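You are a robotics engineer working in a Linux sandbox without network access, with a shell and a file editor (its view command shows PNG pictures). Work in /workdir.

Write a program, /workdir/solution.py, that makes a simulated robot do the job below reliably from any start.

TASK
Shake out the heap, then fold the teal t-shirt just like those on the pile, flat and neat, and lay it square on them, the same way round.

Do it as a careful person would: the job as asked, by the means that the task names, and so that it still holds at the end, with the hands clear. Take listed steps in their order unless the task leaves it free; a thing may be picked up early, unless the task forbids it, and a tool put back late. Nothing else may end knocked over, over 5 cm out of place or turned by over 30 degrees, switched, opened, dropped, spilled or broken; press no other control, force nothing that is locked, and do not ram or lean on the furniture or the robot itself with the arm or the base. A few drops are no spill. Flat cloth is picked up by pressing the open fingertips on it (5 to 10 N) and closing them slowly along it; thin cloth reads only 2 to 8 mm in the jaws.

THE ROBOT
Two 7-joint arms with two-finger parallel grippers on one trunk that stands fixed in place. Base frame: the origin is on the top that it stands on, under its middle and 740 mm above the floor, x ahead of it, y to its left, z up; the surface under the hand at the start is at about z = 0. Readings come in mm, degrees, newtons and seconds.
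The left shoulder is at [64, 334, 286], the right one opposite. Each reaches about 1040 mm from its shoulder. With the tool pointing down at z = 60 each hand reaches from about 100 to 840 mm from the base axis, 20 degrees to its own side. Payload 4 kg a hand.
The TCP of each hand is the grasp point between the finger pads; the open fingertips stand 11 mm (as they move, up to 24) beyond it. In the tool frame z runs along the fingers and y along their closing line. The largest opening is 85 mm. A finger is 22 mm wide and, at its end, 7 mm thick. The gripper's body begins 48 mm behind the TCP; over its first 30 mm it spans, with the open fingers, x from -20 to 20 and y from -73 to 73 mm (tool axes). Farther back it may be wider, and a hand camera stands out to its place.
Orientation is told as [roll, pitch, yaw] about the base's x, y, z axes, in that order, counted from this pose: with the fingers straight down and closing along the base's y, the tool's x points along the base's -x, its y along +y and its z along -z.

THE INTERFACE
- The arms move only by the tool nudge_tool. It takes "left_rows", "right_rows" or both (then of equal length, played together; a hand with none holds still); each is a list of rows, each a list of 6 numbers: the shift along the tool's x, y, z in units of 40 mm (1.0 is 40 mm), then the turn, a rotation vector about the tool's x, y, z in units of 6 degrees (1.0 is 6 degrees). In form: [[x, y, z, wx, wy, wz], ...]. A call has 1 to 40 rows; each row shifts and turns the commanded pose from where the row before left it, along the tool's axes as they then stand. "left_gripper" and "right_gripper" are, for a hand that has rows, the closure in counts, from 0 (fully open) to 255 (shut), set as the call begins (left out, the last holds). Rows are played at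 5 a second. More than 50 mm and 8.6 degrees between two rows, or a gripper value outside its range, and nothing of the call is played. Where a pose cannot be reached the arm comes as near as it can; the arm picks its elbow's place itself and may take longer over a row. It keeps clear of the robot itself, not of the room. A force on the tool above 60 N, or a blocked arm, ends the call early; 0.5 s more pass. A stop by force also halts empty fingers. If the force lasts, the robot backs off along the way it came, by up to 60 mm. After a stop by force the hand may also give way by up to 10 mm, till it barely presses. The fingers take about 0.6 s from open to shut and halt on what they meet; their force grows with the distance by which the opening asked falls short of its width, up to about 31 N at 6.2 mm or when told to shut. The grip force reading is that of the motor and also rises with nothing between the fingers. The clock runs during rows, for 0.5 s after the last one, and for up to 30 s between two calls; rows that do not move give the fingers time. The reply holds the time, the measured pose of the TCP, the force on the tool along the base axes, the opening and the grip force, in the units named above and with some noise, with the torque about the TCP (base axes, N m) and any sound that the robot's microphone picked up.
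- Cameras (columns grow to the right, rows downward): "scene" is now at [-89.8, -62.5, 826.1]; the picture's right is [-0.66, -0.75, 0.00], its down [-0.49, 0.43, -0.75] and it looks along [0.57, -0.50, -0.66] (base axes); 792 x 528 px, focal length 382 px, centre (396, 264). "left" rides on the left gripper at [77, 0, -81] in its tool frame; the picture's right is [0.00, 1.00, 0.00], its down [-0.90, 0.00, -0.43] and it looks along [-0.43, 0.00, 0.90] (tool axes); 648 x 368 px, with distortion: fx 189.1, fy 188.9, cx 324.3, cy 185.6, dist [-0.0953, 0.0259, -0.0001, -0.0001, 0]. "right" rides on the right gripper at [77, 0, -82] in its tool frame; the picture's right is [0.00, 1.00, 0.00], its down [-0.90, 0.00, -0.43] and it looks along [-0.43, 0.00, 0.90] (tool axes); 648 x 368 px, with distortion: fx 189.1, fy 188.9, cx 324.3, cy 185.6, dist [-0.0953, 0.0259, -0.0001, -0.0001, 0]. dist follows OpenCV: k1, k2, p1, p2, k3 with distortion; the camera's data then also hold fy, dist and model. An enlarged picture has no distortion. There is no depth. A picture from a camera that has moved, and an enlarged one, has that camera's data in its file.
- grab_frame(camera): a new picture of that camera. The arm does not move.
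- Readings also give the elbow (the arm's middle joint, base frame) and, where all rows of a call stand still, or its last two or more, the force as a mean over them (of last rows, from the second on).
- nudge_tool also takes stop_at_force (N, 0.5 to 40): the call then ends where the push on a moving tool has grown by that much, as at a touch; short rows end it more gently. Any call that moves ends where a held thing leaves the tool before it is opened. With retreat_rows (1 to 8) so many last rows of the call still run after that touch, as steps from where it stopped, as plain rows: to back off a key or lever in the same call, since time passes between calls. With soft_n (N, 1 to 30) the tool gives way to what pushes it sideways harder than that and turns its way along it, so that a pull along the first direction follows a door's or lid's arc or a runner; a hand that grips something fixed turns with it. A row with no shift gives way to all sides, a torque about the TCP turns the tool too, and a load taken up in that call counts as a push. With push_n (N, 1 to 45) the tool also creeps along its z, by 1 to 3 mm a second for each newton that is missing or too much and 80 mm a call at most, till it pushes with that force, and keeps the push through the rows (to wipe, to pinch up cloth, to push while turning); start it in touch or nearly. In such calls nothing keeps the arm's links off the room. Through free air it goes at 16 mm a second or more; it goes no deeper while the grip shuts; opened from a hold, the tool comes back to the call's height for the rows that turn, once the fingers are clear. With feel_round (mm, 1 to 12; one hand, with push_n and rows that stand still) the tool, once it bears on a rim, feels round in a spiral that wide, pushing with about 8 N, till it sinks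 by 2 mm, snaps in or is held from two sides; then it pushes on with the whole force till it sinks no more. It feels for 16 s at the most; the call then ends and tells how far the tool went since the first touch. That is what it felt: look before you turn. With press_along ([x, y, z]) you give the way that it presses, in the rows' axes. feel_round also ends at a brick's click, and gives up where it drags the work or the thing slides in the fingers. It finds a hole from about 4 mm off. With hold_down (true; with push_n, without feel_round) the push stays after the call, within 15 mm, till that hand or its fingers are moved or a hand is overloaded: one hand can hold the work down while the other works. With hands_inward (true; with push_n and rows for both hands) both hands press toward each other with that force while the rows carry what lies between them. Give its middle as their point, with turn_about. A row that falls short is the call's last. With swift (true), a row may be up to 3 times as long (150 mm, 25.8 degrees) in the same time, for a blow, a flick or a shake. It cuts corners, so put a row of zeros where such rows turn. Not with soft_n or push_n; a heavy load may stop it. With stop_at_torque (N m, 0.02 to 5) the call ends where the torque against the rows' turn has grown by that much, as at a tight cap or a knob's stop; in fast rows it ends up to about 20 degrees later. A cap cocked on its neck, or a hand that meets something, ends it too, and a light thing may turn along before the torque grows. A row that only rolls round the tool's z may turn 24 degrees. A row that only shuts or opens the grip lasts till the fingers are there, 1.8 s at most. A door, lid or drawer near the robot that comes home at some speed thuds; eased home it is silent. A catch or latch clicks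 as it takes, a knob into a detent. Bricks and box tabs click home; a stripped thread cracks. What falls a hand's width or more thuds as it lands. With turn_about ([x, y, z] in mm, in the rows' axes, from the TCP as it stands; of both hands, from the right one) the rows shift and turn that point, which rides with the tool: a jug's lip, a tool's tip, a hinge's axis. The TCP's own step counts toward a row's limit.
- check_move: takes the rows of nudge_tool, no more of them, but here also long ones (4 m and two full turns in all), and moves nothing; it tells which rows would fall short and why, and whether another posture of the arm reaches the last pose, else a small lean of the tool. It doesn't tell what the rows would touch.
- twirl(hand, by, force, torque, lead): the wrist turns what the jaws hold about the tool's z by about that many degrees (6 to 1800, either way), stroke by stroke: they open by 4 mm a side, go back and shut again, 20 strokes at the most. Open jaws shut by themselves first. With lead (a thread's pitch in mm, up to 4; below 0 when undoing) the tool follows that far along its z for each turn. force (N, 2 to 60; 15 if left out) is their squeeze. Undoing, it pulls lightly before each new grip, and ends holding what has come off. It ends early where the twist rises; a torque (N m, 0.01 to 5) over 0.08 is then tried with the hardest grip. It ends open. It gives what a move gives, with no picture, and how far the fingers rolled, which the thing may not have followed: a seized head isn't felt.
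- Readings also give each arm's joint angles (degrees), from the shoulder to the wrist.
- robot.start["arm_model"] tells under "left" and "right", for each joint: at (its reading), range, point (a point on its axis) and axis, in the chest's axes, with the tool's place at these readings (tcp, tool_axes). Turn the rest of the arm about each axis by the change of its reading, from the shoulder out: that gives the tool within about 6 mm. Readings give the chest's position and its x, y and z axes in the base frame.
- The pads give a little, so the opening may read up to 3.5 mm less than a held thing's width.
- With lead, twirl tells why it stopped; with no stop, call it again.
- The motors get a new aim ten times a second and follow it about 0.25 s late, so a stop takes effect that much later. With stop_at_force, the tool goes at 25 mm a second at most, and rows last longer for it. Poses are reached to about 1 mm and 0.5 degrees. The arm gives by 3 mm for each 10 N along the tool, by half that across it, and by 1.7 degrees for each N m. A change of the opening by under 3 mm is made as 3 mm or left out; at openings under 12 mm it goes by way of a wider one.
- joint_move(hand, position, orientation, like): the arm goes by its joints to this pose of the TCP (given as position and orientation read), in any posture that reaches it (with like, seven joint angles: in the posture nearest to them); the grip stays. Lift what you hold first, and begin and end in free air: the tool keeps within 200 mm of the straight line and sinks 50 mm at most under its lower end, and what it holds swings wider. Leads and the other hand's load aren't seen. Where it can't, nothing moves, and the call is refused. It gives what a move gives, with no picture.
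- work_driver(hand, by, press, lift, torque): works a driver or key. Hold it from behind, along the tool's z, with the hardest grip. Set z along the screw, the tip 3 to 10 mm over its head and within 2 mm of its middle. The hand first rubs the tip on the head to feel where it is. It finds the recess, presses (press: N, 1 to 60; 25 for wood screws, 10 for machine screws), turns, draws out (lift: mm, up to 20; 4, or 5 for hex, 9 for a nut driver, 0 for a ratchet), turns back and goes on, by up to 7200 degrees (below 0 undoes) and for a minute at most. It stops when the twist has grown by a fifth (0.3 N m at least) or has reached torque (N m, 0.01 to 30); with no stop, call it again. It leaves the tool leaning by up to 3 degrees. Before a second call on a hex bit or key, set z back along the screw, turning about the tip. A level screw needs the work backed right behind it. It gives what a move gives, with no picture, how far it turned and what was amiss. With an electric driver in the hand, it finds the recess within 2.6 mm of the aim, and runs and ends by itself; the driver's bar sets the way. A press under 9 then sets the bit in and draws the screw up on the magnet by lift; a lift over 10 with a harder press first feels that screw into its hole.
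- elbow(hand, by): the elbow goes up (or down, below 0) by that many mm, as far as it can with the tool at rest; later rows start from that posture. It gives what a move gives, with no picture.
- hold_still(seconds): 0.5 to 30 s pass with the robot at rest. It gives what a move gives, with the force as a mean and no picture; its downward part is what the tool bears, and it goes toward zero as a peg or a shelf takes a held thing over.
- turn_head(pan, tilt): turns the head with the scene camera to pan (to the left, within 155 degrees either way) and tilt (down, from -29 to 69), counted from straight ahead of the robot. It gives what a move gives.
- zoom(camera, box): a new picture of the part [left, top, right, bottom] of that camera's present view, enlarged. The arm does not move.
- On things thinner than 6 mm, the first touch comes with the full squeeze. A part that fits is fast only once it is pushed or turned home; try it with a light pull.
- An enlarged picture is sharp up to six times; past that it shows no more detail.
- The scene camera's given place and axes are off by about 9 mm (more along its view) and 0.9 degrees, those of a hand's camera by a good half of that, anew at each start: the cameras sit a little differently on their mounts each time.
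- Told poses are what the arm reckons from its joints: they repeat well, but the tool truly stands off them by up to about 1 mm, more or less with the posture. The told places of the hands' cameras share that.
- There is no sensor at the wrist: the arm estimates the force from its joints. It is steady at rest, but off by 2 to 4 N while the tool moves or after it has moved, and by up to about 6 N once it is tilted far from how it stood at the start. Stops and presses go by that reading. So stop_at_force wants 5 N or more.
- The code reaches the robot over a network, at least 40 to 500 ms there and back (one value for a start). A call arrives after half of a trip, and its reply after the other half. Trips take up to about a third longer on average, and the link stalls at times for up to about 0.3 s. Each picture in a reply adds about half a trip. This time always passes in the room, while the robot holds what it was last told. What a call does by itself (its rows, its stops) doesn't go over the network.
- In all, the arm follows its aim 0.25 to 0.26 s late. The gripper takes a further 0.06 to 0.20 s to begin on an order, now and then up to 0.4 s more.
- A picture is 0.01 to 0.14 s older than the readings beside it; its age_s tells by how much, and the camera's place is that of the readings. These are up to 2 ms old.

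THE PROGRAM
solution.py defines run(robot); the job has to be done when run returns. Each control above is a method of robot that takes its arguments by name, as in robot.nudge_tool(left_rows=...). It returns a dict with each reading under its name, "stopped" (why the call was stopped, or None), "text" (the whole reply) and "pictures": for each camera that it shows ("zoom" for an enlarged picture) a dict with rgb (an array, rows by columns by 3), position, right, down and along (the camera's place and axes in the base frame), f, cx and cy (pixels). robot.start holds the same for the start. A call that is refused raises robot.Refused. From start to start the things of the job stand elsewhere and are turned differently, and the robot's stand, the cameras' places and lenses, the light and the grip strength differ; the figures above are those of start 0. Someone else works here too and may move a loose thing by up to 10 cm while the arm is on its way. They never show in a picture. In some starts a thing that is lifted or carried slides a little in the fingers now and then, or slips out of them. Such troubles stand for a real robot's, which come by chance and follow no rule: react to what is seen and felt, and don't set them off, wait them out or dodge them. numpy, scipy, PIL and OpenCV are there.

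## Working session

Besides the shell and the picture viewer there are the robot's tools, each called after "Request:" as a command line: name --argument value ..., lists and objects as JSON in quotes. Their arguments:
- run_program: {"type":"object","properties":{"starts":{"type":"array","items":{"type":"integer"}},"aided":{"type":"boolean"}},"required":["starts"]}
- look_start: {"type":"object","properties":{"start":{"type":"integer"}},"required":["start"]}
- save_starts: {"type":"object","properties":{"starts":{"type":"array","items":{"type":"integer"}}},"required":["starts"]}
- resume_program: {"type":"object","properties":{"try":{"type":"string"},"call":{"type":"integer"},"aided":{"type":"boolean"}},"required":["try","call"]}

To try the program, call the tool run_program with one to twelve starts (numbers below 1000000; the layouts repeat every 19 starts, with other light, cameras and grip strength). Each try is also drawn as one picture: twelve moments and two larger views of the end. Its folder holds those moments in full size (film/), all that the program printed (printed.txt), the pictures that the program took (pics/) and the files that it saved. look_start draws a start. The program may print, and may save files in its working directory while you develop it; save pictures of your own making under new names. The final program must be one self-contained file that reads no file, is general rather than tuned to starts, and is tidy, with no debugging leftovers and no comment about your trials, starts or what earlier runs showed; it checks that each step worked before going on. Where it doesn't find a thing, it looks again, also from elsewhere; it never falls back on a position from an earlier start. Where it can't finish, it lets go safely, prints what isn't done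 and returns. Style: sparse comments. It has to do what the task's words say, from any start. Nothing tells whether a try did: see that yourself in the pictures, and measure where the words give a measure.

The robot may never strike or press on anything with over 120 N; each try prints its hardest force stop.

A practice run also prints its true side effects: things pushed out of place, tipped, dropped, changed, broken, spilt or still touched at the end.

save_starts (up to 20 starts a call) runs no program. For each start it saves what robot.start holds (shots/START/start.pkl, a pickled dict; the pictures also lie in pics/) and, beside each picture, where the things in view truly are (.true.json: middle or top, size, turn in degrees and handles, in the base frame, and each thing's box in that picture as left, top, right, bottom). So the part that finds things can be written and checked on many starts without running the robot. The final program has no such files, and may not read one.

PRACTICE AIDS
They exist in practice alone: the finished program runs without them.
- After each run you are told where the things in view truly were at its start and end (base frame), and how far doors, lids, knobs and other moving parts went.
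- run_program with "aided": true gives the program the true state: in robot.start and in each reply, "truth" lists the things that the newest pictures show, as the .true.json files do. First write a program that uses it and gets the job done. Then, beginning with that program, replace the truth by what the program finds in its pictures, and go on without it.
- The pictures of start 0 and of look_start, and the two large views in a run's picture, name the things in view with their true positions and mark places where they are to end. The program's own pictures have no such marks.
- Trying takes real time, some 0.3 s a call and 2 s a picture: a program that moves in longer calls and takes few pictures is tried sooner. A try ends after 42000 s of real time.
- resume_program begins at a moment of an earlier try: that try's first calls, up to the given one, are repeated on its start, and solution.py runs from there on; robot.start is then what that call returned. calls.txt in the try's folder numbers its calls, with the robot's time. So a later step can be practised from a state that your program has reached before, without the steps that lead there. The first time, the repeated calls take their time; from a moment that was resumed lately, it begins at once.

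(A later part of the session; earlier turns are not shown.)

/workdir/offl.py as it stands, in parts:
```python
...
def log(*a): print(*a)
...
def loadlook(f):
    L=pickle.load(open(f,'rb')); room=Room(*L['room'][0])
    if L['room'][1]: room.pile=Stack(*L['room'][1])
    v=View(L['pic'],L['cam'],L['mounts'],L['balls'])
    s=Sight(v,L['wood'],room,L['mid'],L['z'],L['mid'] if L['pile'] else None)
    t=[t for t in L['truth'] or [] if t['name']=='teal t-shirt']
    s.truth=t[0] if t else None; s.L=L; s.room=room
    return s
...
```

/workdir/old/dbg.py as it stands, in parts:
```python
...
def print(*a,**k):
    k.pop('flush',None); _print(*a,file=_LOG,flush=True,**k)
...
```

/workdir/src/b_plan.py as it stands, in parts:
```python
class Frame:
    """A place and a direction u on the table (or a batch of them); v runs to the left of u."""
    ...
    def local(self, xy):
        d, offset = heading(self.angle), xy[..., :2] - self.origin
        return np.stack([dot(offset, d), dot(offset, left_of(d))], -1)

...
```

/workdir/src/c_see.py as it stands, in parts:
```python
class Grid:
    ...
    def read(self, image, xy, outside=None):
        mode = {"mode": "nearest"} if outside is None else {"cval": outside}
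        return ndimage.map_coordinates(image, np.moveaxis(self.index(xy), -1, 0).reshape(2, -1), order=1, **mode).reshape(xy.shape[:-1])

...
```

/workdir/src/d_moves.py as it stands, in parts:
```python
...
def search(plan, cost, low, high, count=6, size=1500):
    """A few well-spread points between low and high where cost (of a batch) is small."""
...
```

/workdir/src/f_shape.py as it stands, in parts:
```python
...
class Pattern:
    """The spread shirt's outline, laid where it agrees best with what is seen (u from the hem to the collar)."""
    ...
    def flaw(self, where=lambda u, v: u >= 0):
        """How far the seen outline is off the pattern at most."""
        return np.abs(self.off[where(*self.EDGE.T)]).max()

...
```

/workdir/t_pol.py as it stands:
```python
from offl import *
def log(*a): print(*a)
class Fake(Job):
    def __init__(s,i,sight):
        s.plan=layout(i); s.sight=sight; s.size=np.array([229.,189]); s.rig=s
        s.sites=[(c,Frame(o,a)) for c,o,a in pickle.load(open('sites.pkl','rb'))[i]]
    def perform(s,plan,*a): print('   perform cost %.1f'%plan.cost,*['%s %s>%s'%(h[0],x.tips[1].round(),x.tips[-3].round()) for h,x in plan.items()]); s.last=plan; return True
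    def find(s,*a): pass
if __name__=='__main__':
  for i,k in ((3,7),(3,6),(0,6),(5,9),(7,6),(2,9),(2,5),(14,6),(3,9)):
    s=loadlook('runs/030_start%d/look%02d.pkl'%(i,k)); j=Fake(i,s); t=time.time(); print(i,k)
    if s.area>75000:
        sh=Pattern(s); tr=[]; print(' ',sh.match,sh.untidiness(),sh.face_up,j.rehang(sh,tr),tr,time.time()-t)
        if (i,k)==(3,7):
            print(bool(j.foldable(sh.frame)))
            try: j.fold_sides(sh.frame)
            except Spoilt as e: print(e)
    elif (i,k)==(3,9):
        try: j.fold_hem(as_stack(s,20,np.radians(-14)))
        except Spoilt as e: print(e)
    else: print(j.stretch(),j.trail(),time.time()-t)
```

View /workdir/v/a.png

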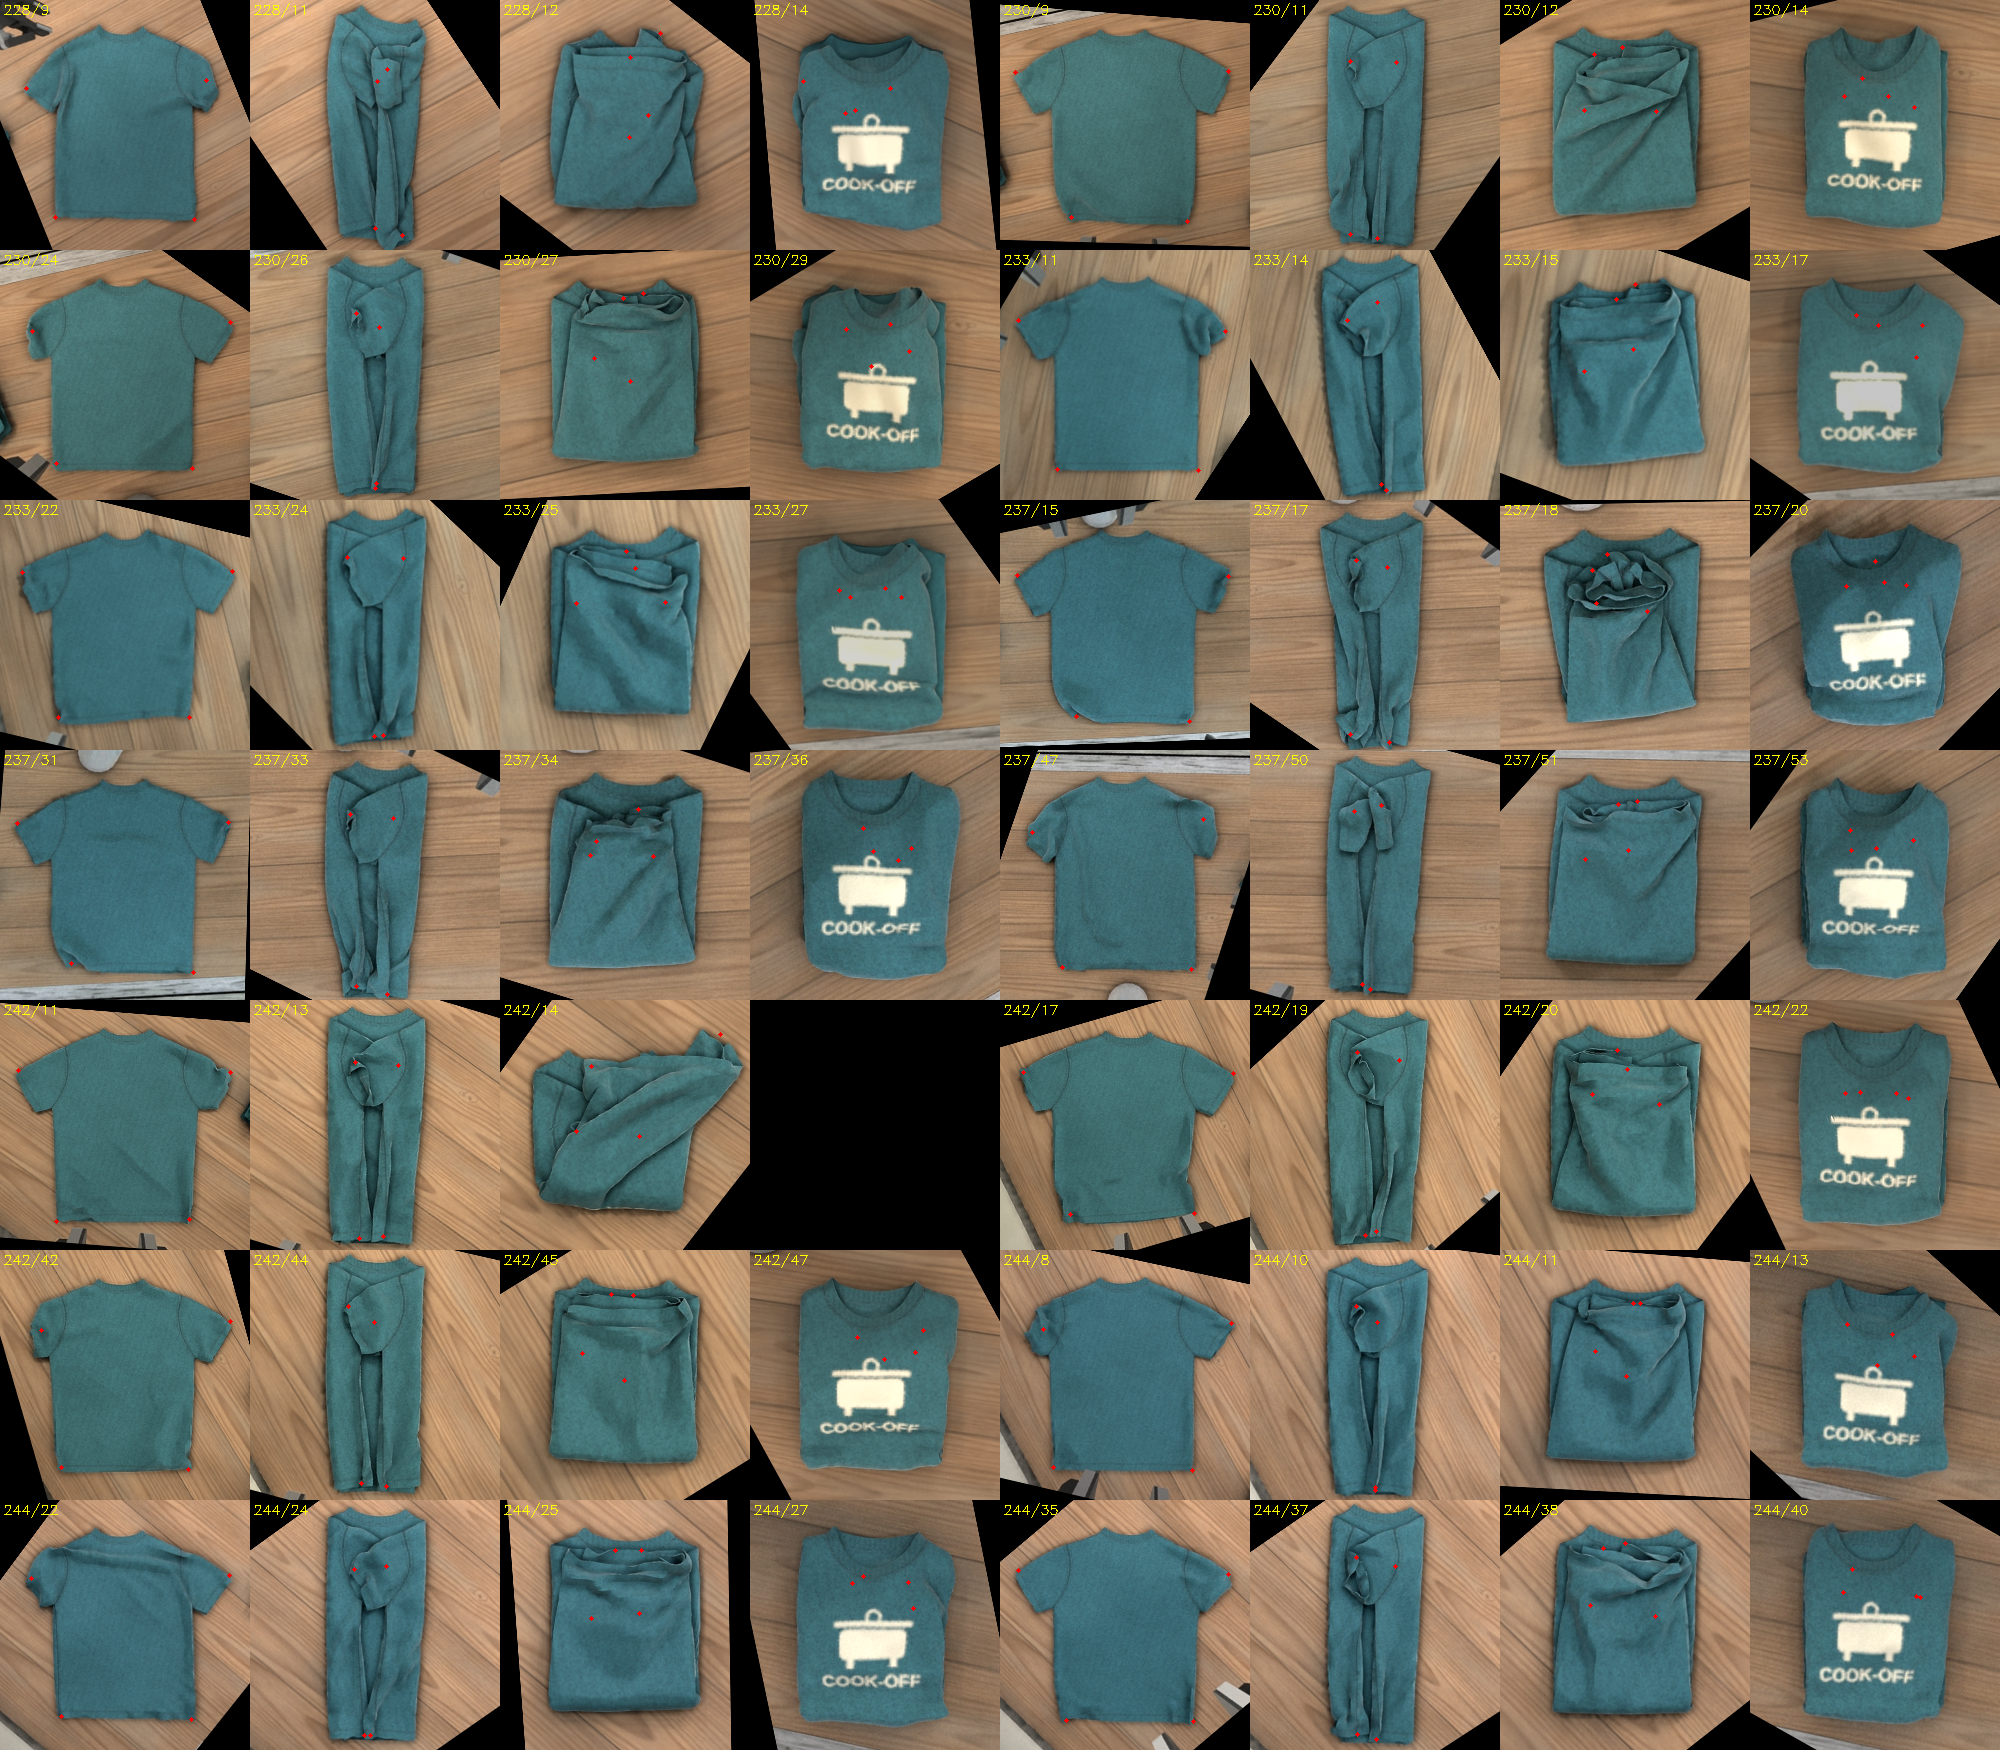

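```bash
cd /workdir && cat > an.py <<'E'
from offl import *
import re,sys
rows=[]
for d in sorted(glob.glob('runs/03[789]_*')+glob.glob('runs/04*_*')):
    if not os.path.exists(d+'/log.txt'): continue
    R={}
    for l in open(d+'/log.txt'):
        m=re.match(r' *\d+ look (\d+)',l)
        if m: n=int(m[1])
        if ' pattern ' in l: pn=n
        if '> fold_sides' in l: R=dict(d=d,spread=pn,mv=[])
        m=re.search(r'side (-?1) line \[(.*?)\] got \[(.*?)\] moves (\d)',l)
        if m and R: R['got'+m[1]]=[float(x) for x in m[3].split()]; R['mv'].append(int(m[4]))
        if ' strip ' in l and R: R['strip']=n
        if ' packet ' in l and R: R['packet']=n; R['pk']=[float(x) for x in l.split()[2:6]]
        m=re.search(r'perform at call (\d+)',l)
        if m and R: R['plan']=int(m[1])
        if ' jaws 0 ' in l and R: R['op']=re.findall(r'> \[(.*?)\]',l)[0]
        if ' final ' in l and 'packet' in R: R['final']=n; rows.append(R); R={}
out=[]
for R in rows:
    try:
        s=loadlook('%s/look%02d.pkl'%(R['d'],R['spread'])); p=Pattern(s); f=loadlook('%s/look%02d.pkl'%(R['d'],R['final']))
    except Exception as e: print('skip',R['d'],e); continue
    R['tuck']=[p.flaw(lambda u,v:(u>230)&(v*k>120)) for k in (1,-1)]
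    pile=f.room.pile; F=Frame(pile.middle,pile.angle); u,v=F.local(f.outline).T
    prof=lambda k,a,b: np.max((v*k)[(u>a)&(u<b)])
    R['side']=[[prof(k,-80,-40),prof(k,-20,20),prof(k,40,95)] for k in (-1,1)]
    R['L']=np.ptp(u); R['W']=np.ptp(v); R['u']=(u.min(),u.max())
    t=f.truth; R['neck']=F.local(np.array(t['neck'])) if t else (0,0); R['top']=t['top_z'] if t else 0
    R['ink']=F.local(f.grid.xy[f.ink]).mean(0) if f.inked else (0,0); R['inkshare']=f.inked
    out.append(R)
    flare=[x[2]-x[0] for x in R['side']]
    print(R['d'][5:8],R['d'].split('start')[1],'L%-2d'%(int(R['d'].split('start')[1])%19),'%2d'%R['final'],'tuck %2.0f %2.0f'%tuple(R['tuck']),'mv',*R['mv'],'got %3.0f %3.0f |%3.0f %3.0f'%(*R['got1'],*R['got-1']),'pk %.0f %.0f'%tuple(R['pk'][:2]),'op',R['op'],'| L %.0f W %.0f'%(R['L'],R['W']),'flare %3.0f %3.0f'%tuple(flare),'u %.0f %.0f'%R['u'],'neck %3.0f %3.0f'%tuple(R['neck']),'ink %3.0f %3.0f'%tuple(R['ink']),'top %.0f'%R['top'])
pickle.dump(out,open('an.pkl','wb'))
E
OMP_NUM_THREADS=1 python3 an.py
```

```text
040 209 L0  14 tuck 54 40 mv 1 2 got  56  82 |102  95 pk 217 166 op 6.7, 3.9 | L 228 W 208 flare   0  12 u -115 113 neck 100 -20 ink -24 -12 top 87
040 209 L0  49 tuck 56 47 mv 2 2 got  68  89 | 81  94 pk 206 179 op 3.9, 8.1 | L 228 W 208 flare  18  -4 u -116 111 neck  98  -7 ink -33  -2 top 83
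040 210 L1  13 tuck  9 16 mv 1 2 got  79  89 | 69 102 pk 217 187 op 3.6, 6.3 | L 226 W 224 flare  12  -5 u -111 115 neck 107  -3 ink -28 -11 top 83
040 210 L1  30 tuck 19 11 mv 1 2 got  72  84 | 74  92 pk 222 173 op 7.1, 7.1 | L 239 W 185 flare  -1   1 u -117 122 neck 114   4 ink -22  -5 top 86
040 211 L2  12 tuck  9 13 mv 1 1 got  71  91 | 86  91 pk 209 175 op 6.7, 5.7 | L 222 W 173 flare  -2   2 u -118 103 neck  76 -13 ink -35  -4 top 90
040 213 L4  14 tuck  9  7 mv 1 2 got  82  91 | 76  93 pk 216 181 op 6.0, 5.2 | L 235 W 190 flare  -5   2 u -116 119 neck 103  24 ink -32  -2 top 83
040 214 L5  19 tuck 35 22 mv 1 1 got  88  88 | 74  80 pk 218 165 op 6.5, 7.6 | L 237 W 182 flare  11   4 u -124 113 neck 104   5 ink -30  12 top 87
040 214 L5  31 tuck 13  6 mv 1 1 got  68  83 | 84  95 pk 219 172 op 6.1, 8.0 | L 239 W 180 flare   2   5 u -126 113 neck  97  -9 ink -28  -4 top 81
040 214 L5  41 tuck  7 24 mv 1 1 got  75  92 | 80  84 pk 223 171 op 6.8, 6.8 | L 246 W 186 flare   2   4 u -133 113 neck 100  21 ink -32  17 top 83
040 215 L6  12 tuck 20 33 mv 1 2 got  73  83 | 76  92 pk 219 171 op 5.0, 6.5 | L 235 W 183 flare  -1  -5 u -121 115 neck 103  -4 ink -34  -7 top 86
040 217 L8  13 tuck 37 20 mv 1 1 got  80 101 | 82  88 pk 221 182 op 6.3, 6.3 | L 242 W 191 flare   0   8 u -129 113 neck 105   5 ink -34  15 top 86
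040 217 L8  25 tuck 33 32 mv 1 1 got  85  89 | 76  81 pk 214 168 op 8.0, 8.0 | L 231 W 178 flare   2   7 u -120 111 neck 100   3 ink -35  10 top 87
040 220 L11 15 tuck 40  8 mv 1 2 got  77  95 | 72  87 pk 212 177 op 6.0, 4.7 | L 234 W 183 flare  -2  -2 u -114 120 neck 114   0 ink -25   0 top 82
040 221 L12 28 tuck 10  9 mv 1 1 got  72  87 | 83  87 pk 219 174 op 3.6, 8.4 | L 237 W 198 flare  16   4 u -120 117 neck 102   5 ink -33  -3 top 81
040 221 L12 41 tuck 11 17 mv 1 1 got  67  92 | 81  86 pk 208 174 op 8.8, 7.6 | L 227 W 180 flare   5  -0 u -121 105 neck  89  -5 ink -35   3 top 84
040 223 L14 16 tuck 14  9 mv 1 1 got  85  93 | 66  80 pk 214 173 op 5.1, 5.1 | L 232 W 178 flare   5   1 u -116 116 neck 103 -10 ink -28  -2 top 85
040 227 L18 18 tuck 11 22 mv 1 1 got  82  88 | 79  82 pk 212 170 op 7.3, 6.6 | L 227 W 175 flare   1   5 u -117 110 neck  98   5 ink -37   7 top 81
041 228 L0  14 tuck 36 49 mv 1 1 got  77  94 | 66  75 pk 214 169 op 7.0, 4.1 | L 234 W 187 flare   9   4 u -126 108 neck  83   7 ink -34   5 top 91
041 229 L1  25 tuck 10 34 mv 1 1 got  79  82 | 71  92 pk 222 170 op 7.2, 6.3 | L 241 W 181 flare  -2   1 u -119 122 neck 108  -6 ink -30  -5 top 80
041 230 L2  14 tuck  8 13 mv 1 1 got  78  86 | 80  88 pk 216 171 op 8.7, 6.1 | L 239 W 172 flare   2   2 u -123 116 neck  98 -10 ink -30  -4 top 85
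041 230 L2  29 tuck 33 11 mv 1 1 got  76  87 | 76  90 pk 213 172 op 7.2, 6.8 | L 223 W 183 flare   2   8 u -117 106 neck  87 -26 ink -33  -2 top 92
041 233 L5  17 tuck 10 30 mv 2 1 got  83  90 | 79  88 pk 213 174 op 6.0, 5.7 | L 230 W 198 flare  24  -3 u -117 113 neck 103  -0 ink -31   7 top 84
041 233 L5  27 tuck 23 11 mv 1 1 got  74  90 | 79  86 pk 219 171 op 6.5, 8.3 | L 234 W 179 flare   2   3 u -128 106 neck  86  -4 ink -35   3 top 87
041 234 L6  14 tuck  9  9 mv 1 1 got  78  88 | 76  94 pk 209 183 op 6.8, 6.5 | L 225 W 181 flare   2   2 u -108 117 neck  89 -11 ink -34  -2 top 88
041 236 L8  14 tuck  7 15 mv 1 1 got  71  90 | 76  90 pk 220 173 op 7.1, 7.7 | L 237 W 185 flare   1   6 u -125 112 neck  97  -5 ink -30  10 top 87
041 237 L9  20 tuck 10 12 mv 1 1 got  66  85 | 63  80 pk 223 171 op 6.8, 4.8 | L 238 W 203 flare  19  15 u -120 118 neck 106   8 ink -32  -3 top 84
041 237 L9  36 tuck  8 11 mv 1 1 got  66  95 | 71  86 pk 229 174 op 6.8, 6.0 | L 249 W 189 flare  14   1 u -125 123 neck 115   4 ink -25   4 top 85
041 237 L9  53 tuck 34 44 mv 2 1 got  93  98 | 63  75 pk 221 172 op 6.5, 5.6 | L 238 W 177 flare   5   1 u -124 113 neck  98  -4 ink -25   3 top 84
041 239 L11 16 tuck  8 13 mv 1 1 got  74  84 | 88  89 pk 219 172 op 5.9, 7.3 | L 234 W 176 flare   3   0 u -121 113 neck 102 -14 ink -32  -6 top 82
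041 241 L13 15 tuck 14 26 mv 1 1 got  83  80 | 75  97 pk 214 179 op 8.8, 6.1 | L 232 W 189 flare   5   3 u -117 115 neck 106 -10 ink -30  -2 top 86
041 242 L14 22 tuck 16  8 mv 1 1 got  80  87 | 71  86 pk 222 171 op 5.3, 8.1 | L 241 W 182 flare   6   3 u -120 121 neck 112   0 ink -26   5 top 83
041 242 L14 47 tuck 44  7 mv 1 1 got  80  91 | 88  86 pk 216 171 op 6.0, 8.1 | L 228 W 191 flare  14   1 u -114 113 neck 102   0 ink -24   5 top 81
041 244 L16 13 tuck 34  7 mv 1 1 got  90  97 | 65  78 pk 213 176 op 7.6, 7.6 | L 237 W 186 flare  13   1 u -123 114 neck  99  -7 ink -39   4 top 85
041 244 L16 27 tuck 33 11 mv 1 1 got  96  94 | 70  86 pk 215 176 op 6.5, 6.5 | L 238 W 189 flare  13  -1 u -122 116 neck 109  -1 ink -30   1 top 82
041 244 L16 40 tuck  9 14 mv 1 1 got  87  92 | 72  77 pk 221 165 op 4.3, 6.5 | L 238 W 182 flare  11   2 u -118 120 neck 116   2 ink -24   7 top 81
```

```bash
cd /workdir && cat st.py t_sites.py t_side.py; OMP_NUM_THREADS=1 python3 st.py
```

```text
from offl import *
import sys
def draw(P,sites,label):
    g=Grid((100,0),900,3.6); im=base_map(P,g)
    for k,(c,f) in reversed(list(enumerate(sites))):
        cv2.polylines(im,[pix(g,f.world(*mirrored(OUTLINE).T))],True,(255,255,255) if k==0 else (200,120,0),1+(k==0))
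    for a in P.arms.values(): cv2.circle(im,tuple(pix(g,a.shoulder[:2]).tolist()),int(750/g.cell),(0,0,200),1)
    cv2.putText(im,label+' '+' '.join('%.1f'%c for c,_ in sites),(3,14),0,0.5,(0,255,255),1); return im
if __name__=='__main__':
    ims=[]
    for d in sys.argv[1:]:
        n=int(d.split('start')[1]); S=pickle.load(open(d+'/state.pkl','rb'))
        ims.append(draw(layout(n),[(c,Frame(o,a)) for c,o,a in S['sites']],'%d L%d'%(n,n%19)))
    tile(ims,3)
from offl import *
import sys
from multiprocessing import Pool
heaps=pickle.load(open('piles.pkl','rb'))[1]
def one(i):
    Pl=layout(i); t=time.time(); pile=Pl.room.pile
    try: S=best_sites(Pl,np.array(heaps[i][:2],float))
    except Failed: S=[]
    out=[]
    for c,f in S[:3]:
        ok=''
        side=lambda k:(lambda site,s: laying(site.moved(165,k*185,-k*np.radians(73)),s,315,470))
        for n,keys in (('h',hem_laying),('l',side(1)),('r',side(-1))):
            b=best_of(Pl,sorted([(0,both(p,lambda s: keys(f,s))) for p in PAIRS],key=lambda o:float(Pl.strain(o[1]))))
            ok+=n if b else '-'
        out.append((round(float(c),1),*f.world(210,0).round().astype(int).tolist(),int(np.degrees(f.angle)),ok))
    return i,S,'%d pile %s %.0f | n%d %s  %.0fs'%(i,pile.middle.round(),np.degrees(pile.angle),len(S),out,time.time()-t)
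if __name__=='__main__':
    with Pool(2) as p: R=p.map(one,range(19),1)
    for r in R: print(r[2])
    pickle.dump({i:[(c,f.origin,float(f.angle)) for c,f in S] for i,S,_ in R},open('sites.pkl','wb'))
from t_pol import *
from multiprocessing import Pool
def one(i):
    j=Fake(i,None); out=[]
    for c,f in j.sites[:2]:
        row='L%d %s %.0f'%(i,f.world(210,0).round(),np.degrees(f.angle))
        for side in (1,-1):
            keys=[side_folding(f,side,*c,10) for c in ((15,143,29),(318,231,-7))]; t=time.time()
            p=j.easiest([dict(zip(pair,keys)) for pair in PAIRS])
            row+=' | '+(' '.join(str((np.degrees(wrap(2*(s.angles[[1,-3],0]-s.keys[1].yaw))/2)).round().astype(int))+str(np.degrees(s.angles[[1,-3],1]).round().astype(int)) for s in p.values()) if p else 'NONE')+' %.0fs'%(time.time()-t)
        out.append(row)
    return '\n'.join(out)
if __name__=='__main__':
    with Pool(2) as p:
        for r in p.map(one,[0,1,4,6,9,11,12,13],1): print(r)Traceback (most recent call last):
  File "/workdir/st.py", line 14, in <module>
    tile(ims,3)
    ~~~~^^^^^^^
  File "/workdir/offl.py", line 14, in tile
    cv2.imwrite(out,np.vstack([np.hstack(ims[i:i+cols]) for i in range(0,len(ims),cols)]))
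                    ~~~~~~~~~^^^^^^^^^^^^^^^^^^^^^^^^^^^^^^^^^^^^^^^^^^^^^^^^^^^^^^^^^^^^
    return _nx.concatenate(arrs, 0, dtype=dtype, casting=casting)
           ~~~~~~~~~~~~~~~^^^^^^^^^^^^^^^^^^^^^^^^^^^^^^^^^^^^^^^
ValueError: need at least one array to concatenate
```

View /workdir/v/a.png

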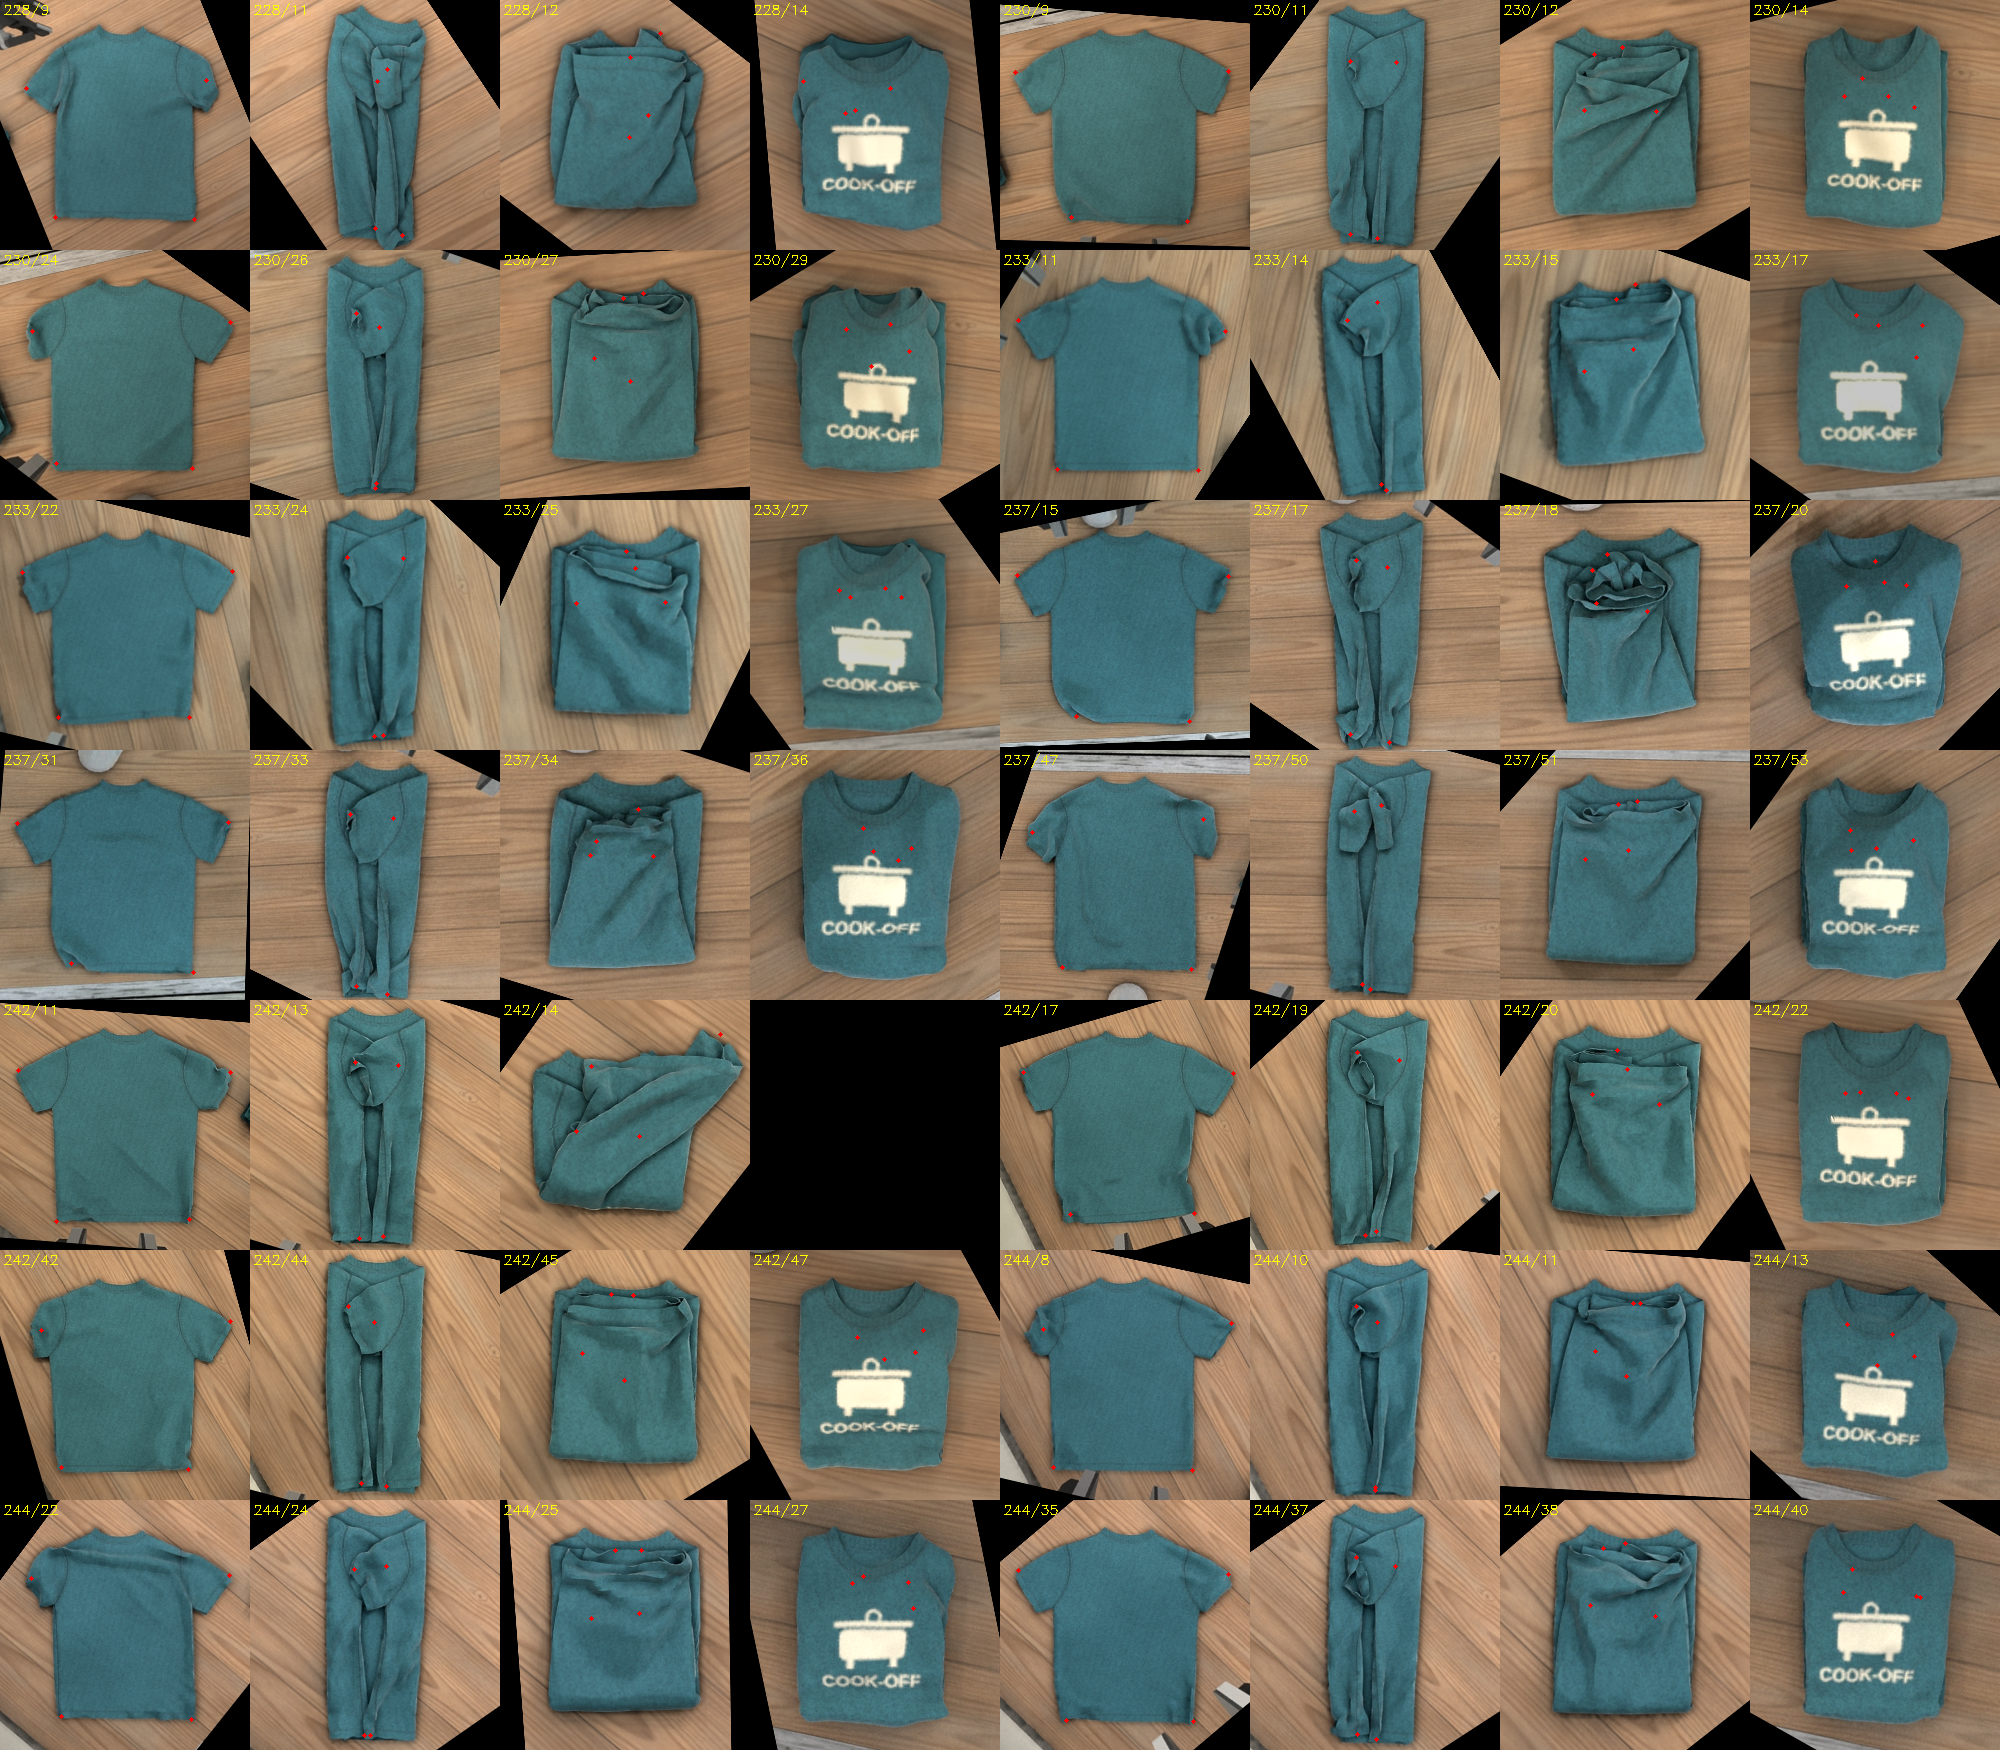

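```bash
cd /workdir && rm v/a.png; OMP_NUM_THREADS=1 python3 st.py runs/041_start{229,232,233,236,242,239}; cat t_pol.py
```

```text
from offl import *
def log(*a): print(*a)
class Fake(Job):
    def __init__(s,i,sight):
        s.plan=layout(i); s.sight=sight; s.size=np.array([229.,189]); s.rig=s
        s.sites=[(c,Frame(o,a)) for c,o,a in pickle.load(open('sites.pkl','rb'))[i]]
    def perform(s,plan,*a): print('   perform cost %.1f'%plan.cost,*['%s %s>%s'%(h[0],x.tips[1].round(),x.tips[-3].round()) for h,x in plan.items()]); s.last=plan; return True
    def find(s,*a): pass
if __name__=='__main__':
  for i,k in ((3,7),(3,6),(0,6),(5,9),(7,6),(2,9),(2,5),(14,6),(3,9)):
    s=loadlook('runs/030_start%d/look%02d.pkl'%(i,k)); j=Fake(i,s); t=time.time(); print(i,k)
    if s.area>75000:
        sh=Pattern(s); tr=[]; print(' ',sh.match,sh.untidiness(),sh.face_up,j.rehang(sh,tr),tr,time.time()-t)
        if (i,k)==(3,7):
            print(bool(j.foldable(sh.frame)))
            try: j.fold_sides(sh.frame)
            except Spoilt as e: print(e)
    elif (i,k)==(3,9):
        try: j.fold_hem(as_stack(s,20,np.radians(-14)))
        except Spoilt as e: print(e)
    else: print(j.stretch(),j.trail(),time.time()-t)
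```

View /workdir/v/a.png

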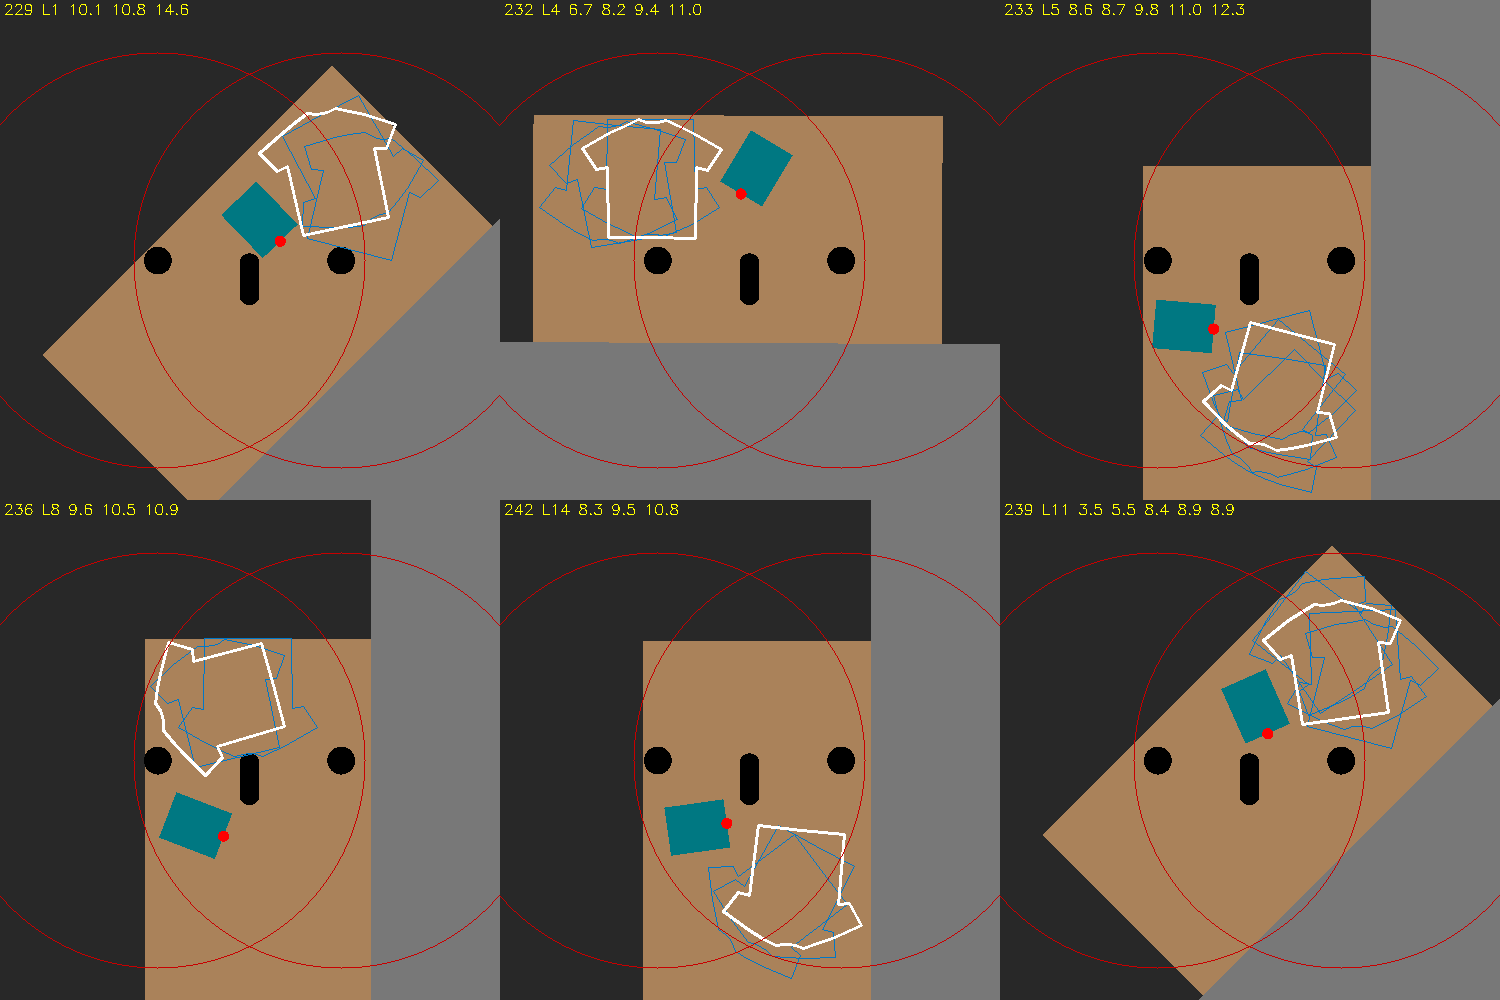

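```bash
cd /workdir && python3 - <<'E'
import glob,re,numpy as np
rows=[]
for d in sorted(glob.glob('runs/04[01]_*')):
    L=open(d+'/log.txt').read().split('\n'); op=None; cur=None
    for l in L:
        m=re.match(r' *\d+ > (\w+)',l)
        if m: op=m[1]
        m=re.search(r'perform at call (\d+).*cost ([\d.]+)(.*)',l)
        if m: cur=[[float(x) for x in a.split()] for a in re.findall(r'a\[(.*?)\]',m[3])]; hands=re.findall(r' ([lr]) \[',m[3])
        if ' jaws 0 ' in l and cur:
            v=[[float(x) for x in a.split(',')] for a in re.findall(r'\[(.*?)\]',l)]
            if len(v[1])==len(cur):
                for k,a in enumerate(cur): rows.append((op,k if len(cur)==2 else 2,abs(a[1]),abs(a[2]),v[1][k],v[2][k],v[3][k]))
            cur=None
for op,k in (('turn_in',0),('turn_in',1),('turn_in',2),('fold_hem',None),('put_on_pile',None),('hang',None)):
    print(op,k)
    for lo,hi in ((0,10),(10,20),(20,28),(28,34),(34,60)):
        x=np.array([r[2:] for r in rows if r[0]==op and (k is None or r[1]==k) and lo<=r[2]<hi])
        if len(x): print('   lean %d-%d n%3d  open %.1f (p10 %.1f) empty %d  Fz before %.1f after %.1f (sd %.1f)'%(lo,hi,len(x),x[:,2].mean(),np.percentile(x[:,2],10),(x[:,2]<0.7).sum(),x[:,3].mean(),x[:,4].mean(),x[:,4].std()))
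E
```

```text
turn_in 0
   lean 0-10 n 37  open 3.9 (p10 2.8) empty 0  Fz before 4.3 after 3.7 (sd 1.8)
   lean 10-20 n 10  open 3.7 (p10 2.9) empty 0  Fz before 3.4 after 2.6 (sd 1.1)
   lean 20-28 n 11  open 3.0 (p10 2.3) empty 0  Fz before 5.2 after 3.4 (sd 1.7)
   lean 28-34 n  7  open 3.0 (p10 1.4) empty 1  Fz before 6.8 after 4.1 (sd 1.8)
   lean 34-60 n 22  open 2.6 (p10 1.9) empty 0  Fz before 3.8 after 2.7 (sd 2.0)
turn_in 1
   lean 0-10 n 64  open 3.8 (p10 2.5) empty 1  Fz before 3.9 after 3.2 (sd 1.4)
   lean 10-20 n  9  open 4.0 (p10 3.0) empty 0  Fz before 4.5 after 3.4 (sd 1.2)
   lean 20-28 n  4  open 3.2 (p10 1.0) empty 1  Fz before 3.3 after 1.9 (sd 2.4)
   lean 28-34 n  4  open 2.9 (p10 2.4) empty 0  Fz before 3.9 after 3.4 (sd 2.5)
   lean 34-60 n  6  open 3.0 (p10 2.1) empty 0  Fz before 4.6 after 3.3 (sd 1.4)
turn_in 2
   lean 0-10 n 30  open 3.9 (p10 2.8) empty 0  Fz before 3.6 after 3.2 (sd 1.3)
   lean 10-20 n  2  open 3.2 (p10 2.9) empty 0  Fz before 3.8 after 2.6 (sd 0.1)
   lean 20-28 n  1  open 2.8 (p10 2.8) empty 0  Fz before 4.5 after 4.0 (sd 0.0)
fold_hem None
   lean 0-10 n 32  open 4.2 (p10 2.7) empty 0  Fz before 7.2 after 6.3 (sd 2.3)
   lean 10-20 n 22  open 3.3 (p10 2.0) empty 0  Fz before 6.0 after 4.8 (sd 1.7)
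   lean 20-28 n 10  open 3.3 (p10 2.1) empty 1  Fz before 6.0 after 3.7 (sd 1.6)
   lean 28-34 n  8  open 2.9 (p10 2.1) empty 0  Fz before 7.3 after 6.1 (sd 1.8)
   lean 34-60 n  6  open 4.7 (p10 3.0) empty 0  Fz before 8.7 after 6.3 (sd 2.2)
put_on_pile None
   lean 0-10 n 27  open 6.8 (p10 5.4) empty 0  Fz before 8.1 after 10.4 (sd 3.1)
   lean 10-20 n 26  open 6.5 (p10 4.9) empty 0  Fz before 7.8 after 9.3 (sd 3.1)
   lean 20-28 n 10  open 5.9 (p10 4.3) empty 0  Fz before 9.7 after 11.6 (sd 2.2)
   lean 28-34 n  9  open 6.2 (p10 5.3) empty 0  Fz before 9.4 after 10.6 (sd 3.3)
hang None
   lean 0-10 n228  open 4.1 (p10 2.8) empty 1  Fz before 5.3 after 4.8 (sd 1.8)
   lean 10-20 n 84  open 3.6 (p10 2.4) empty 0  Fz before 5.6 after 4.3 (sd 1.9)
   lean 20-28 n 20  open 3.5 (p10 2.1) empty 0  Fz before 6.2 after 4.7 (sd 2.6)
   lean 28-34 n 20  open 3.7 (p10 2.4) empty 0  Fz before 6.1 after 4.4 (sd 2.4)
   lean 34-60 n 18  open 3.3 (p10 2.3) empty 0  Fz before 5.6 after 4.1 (sd 3.1)
```

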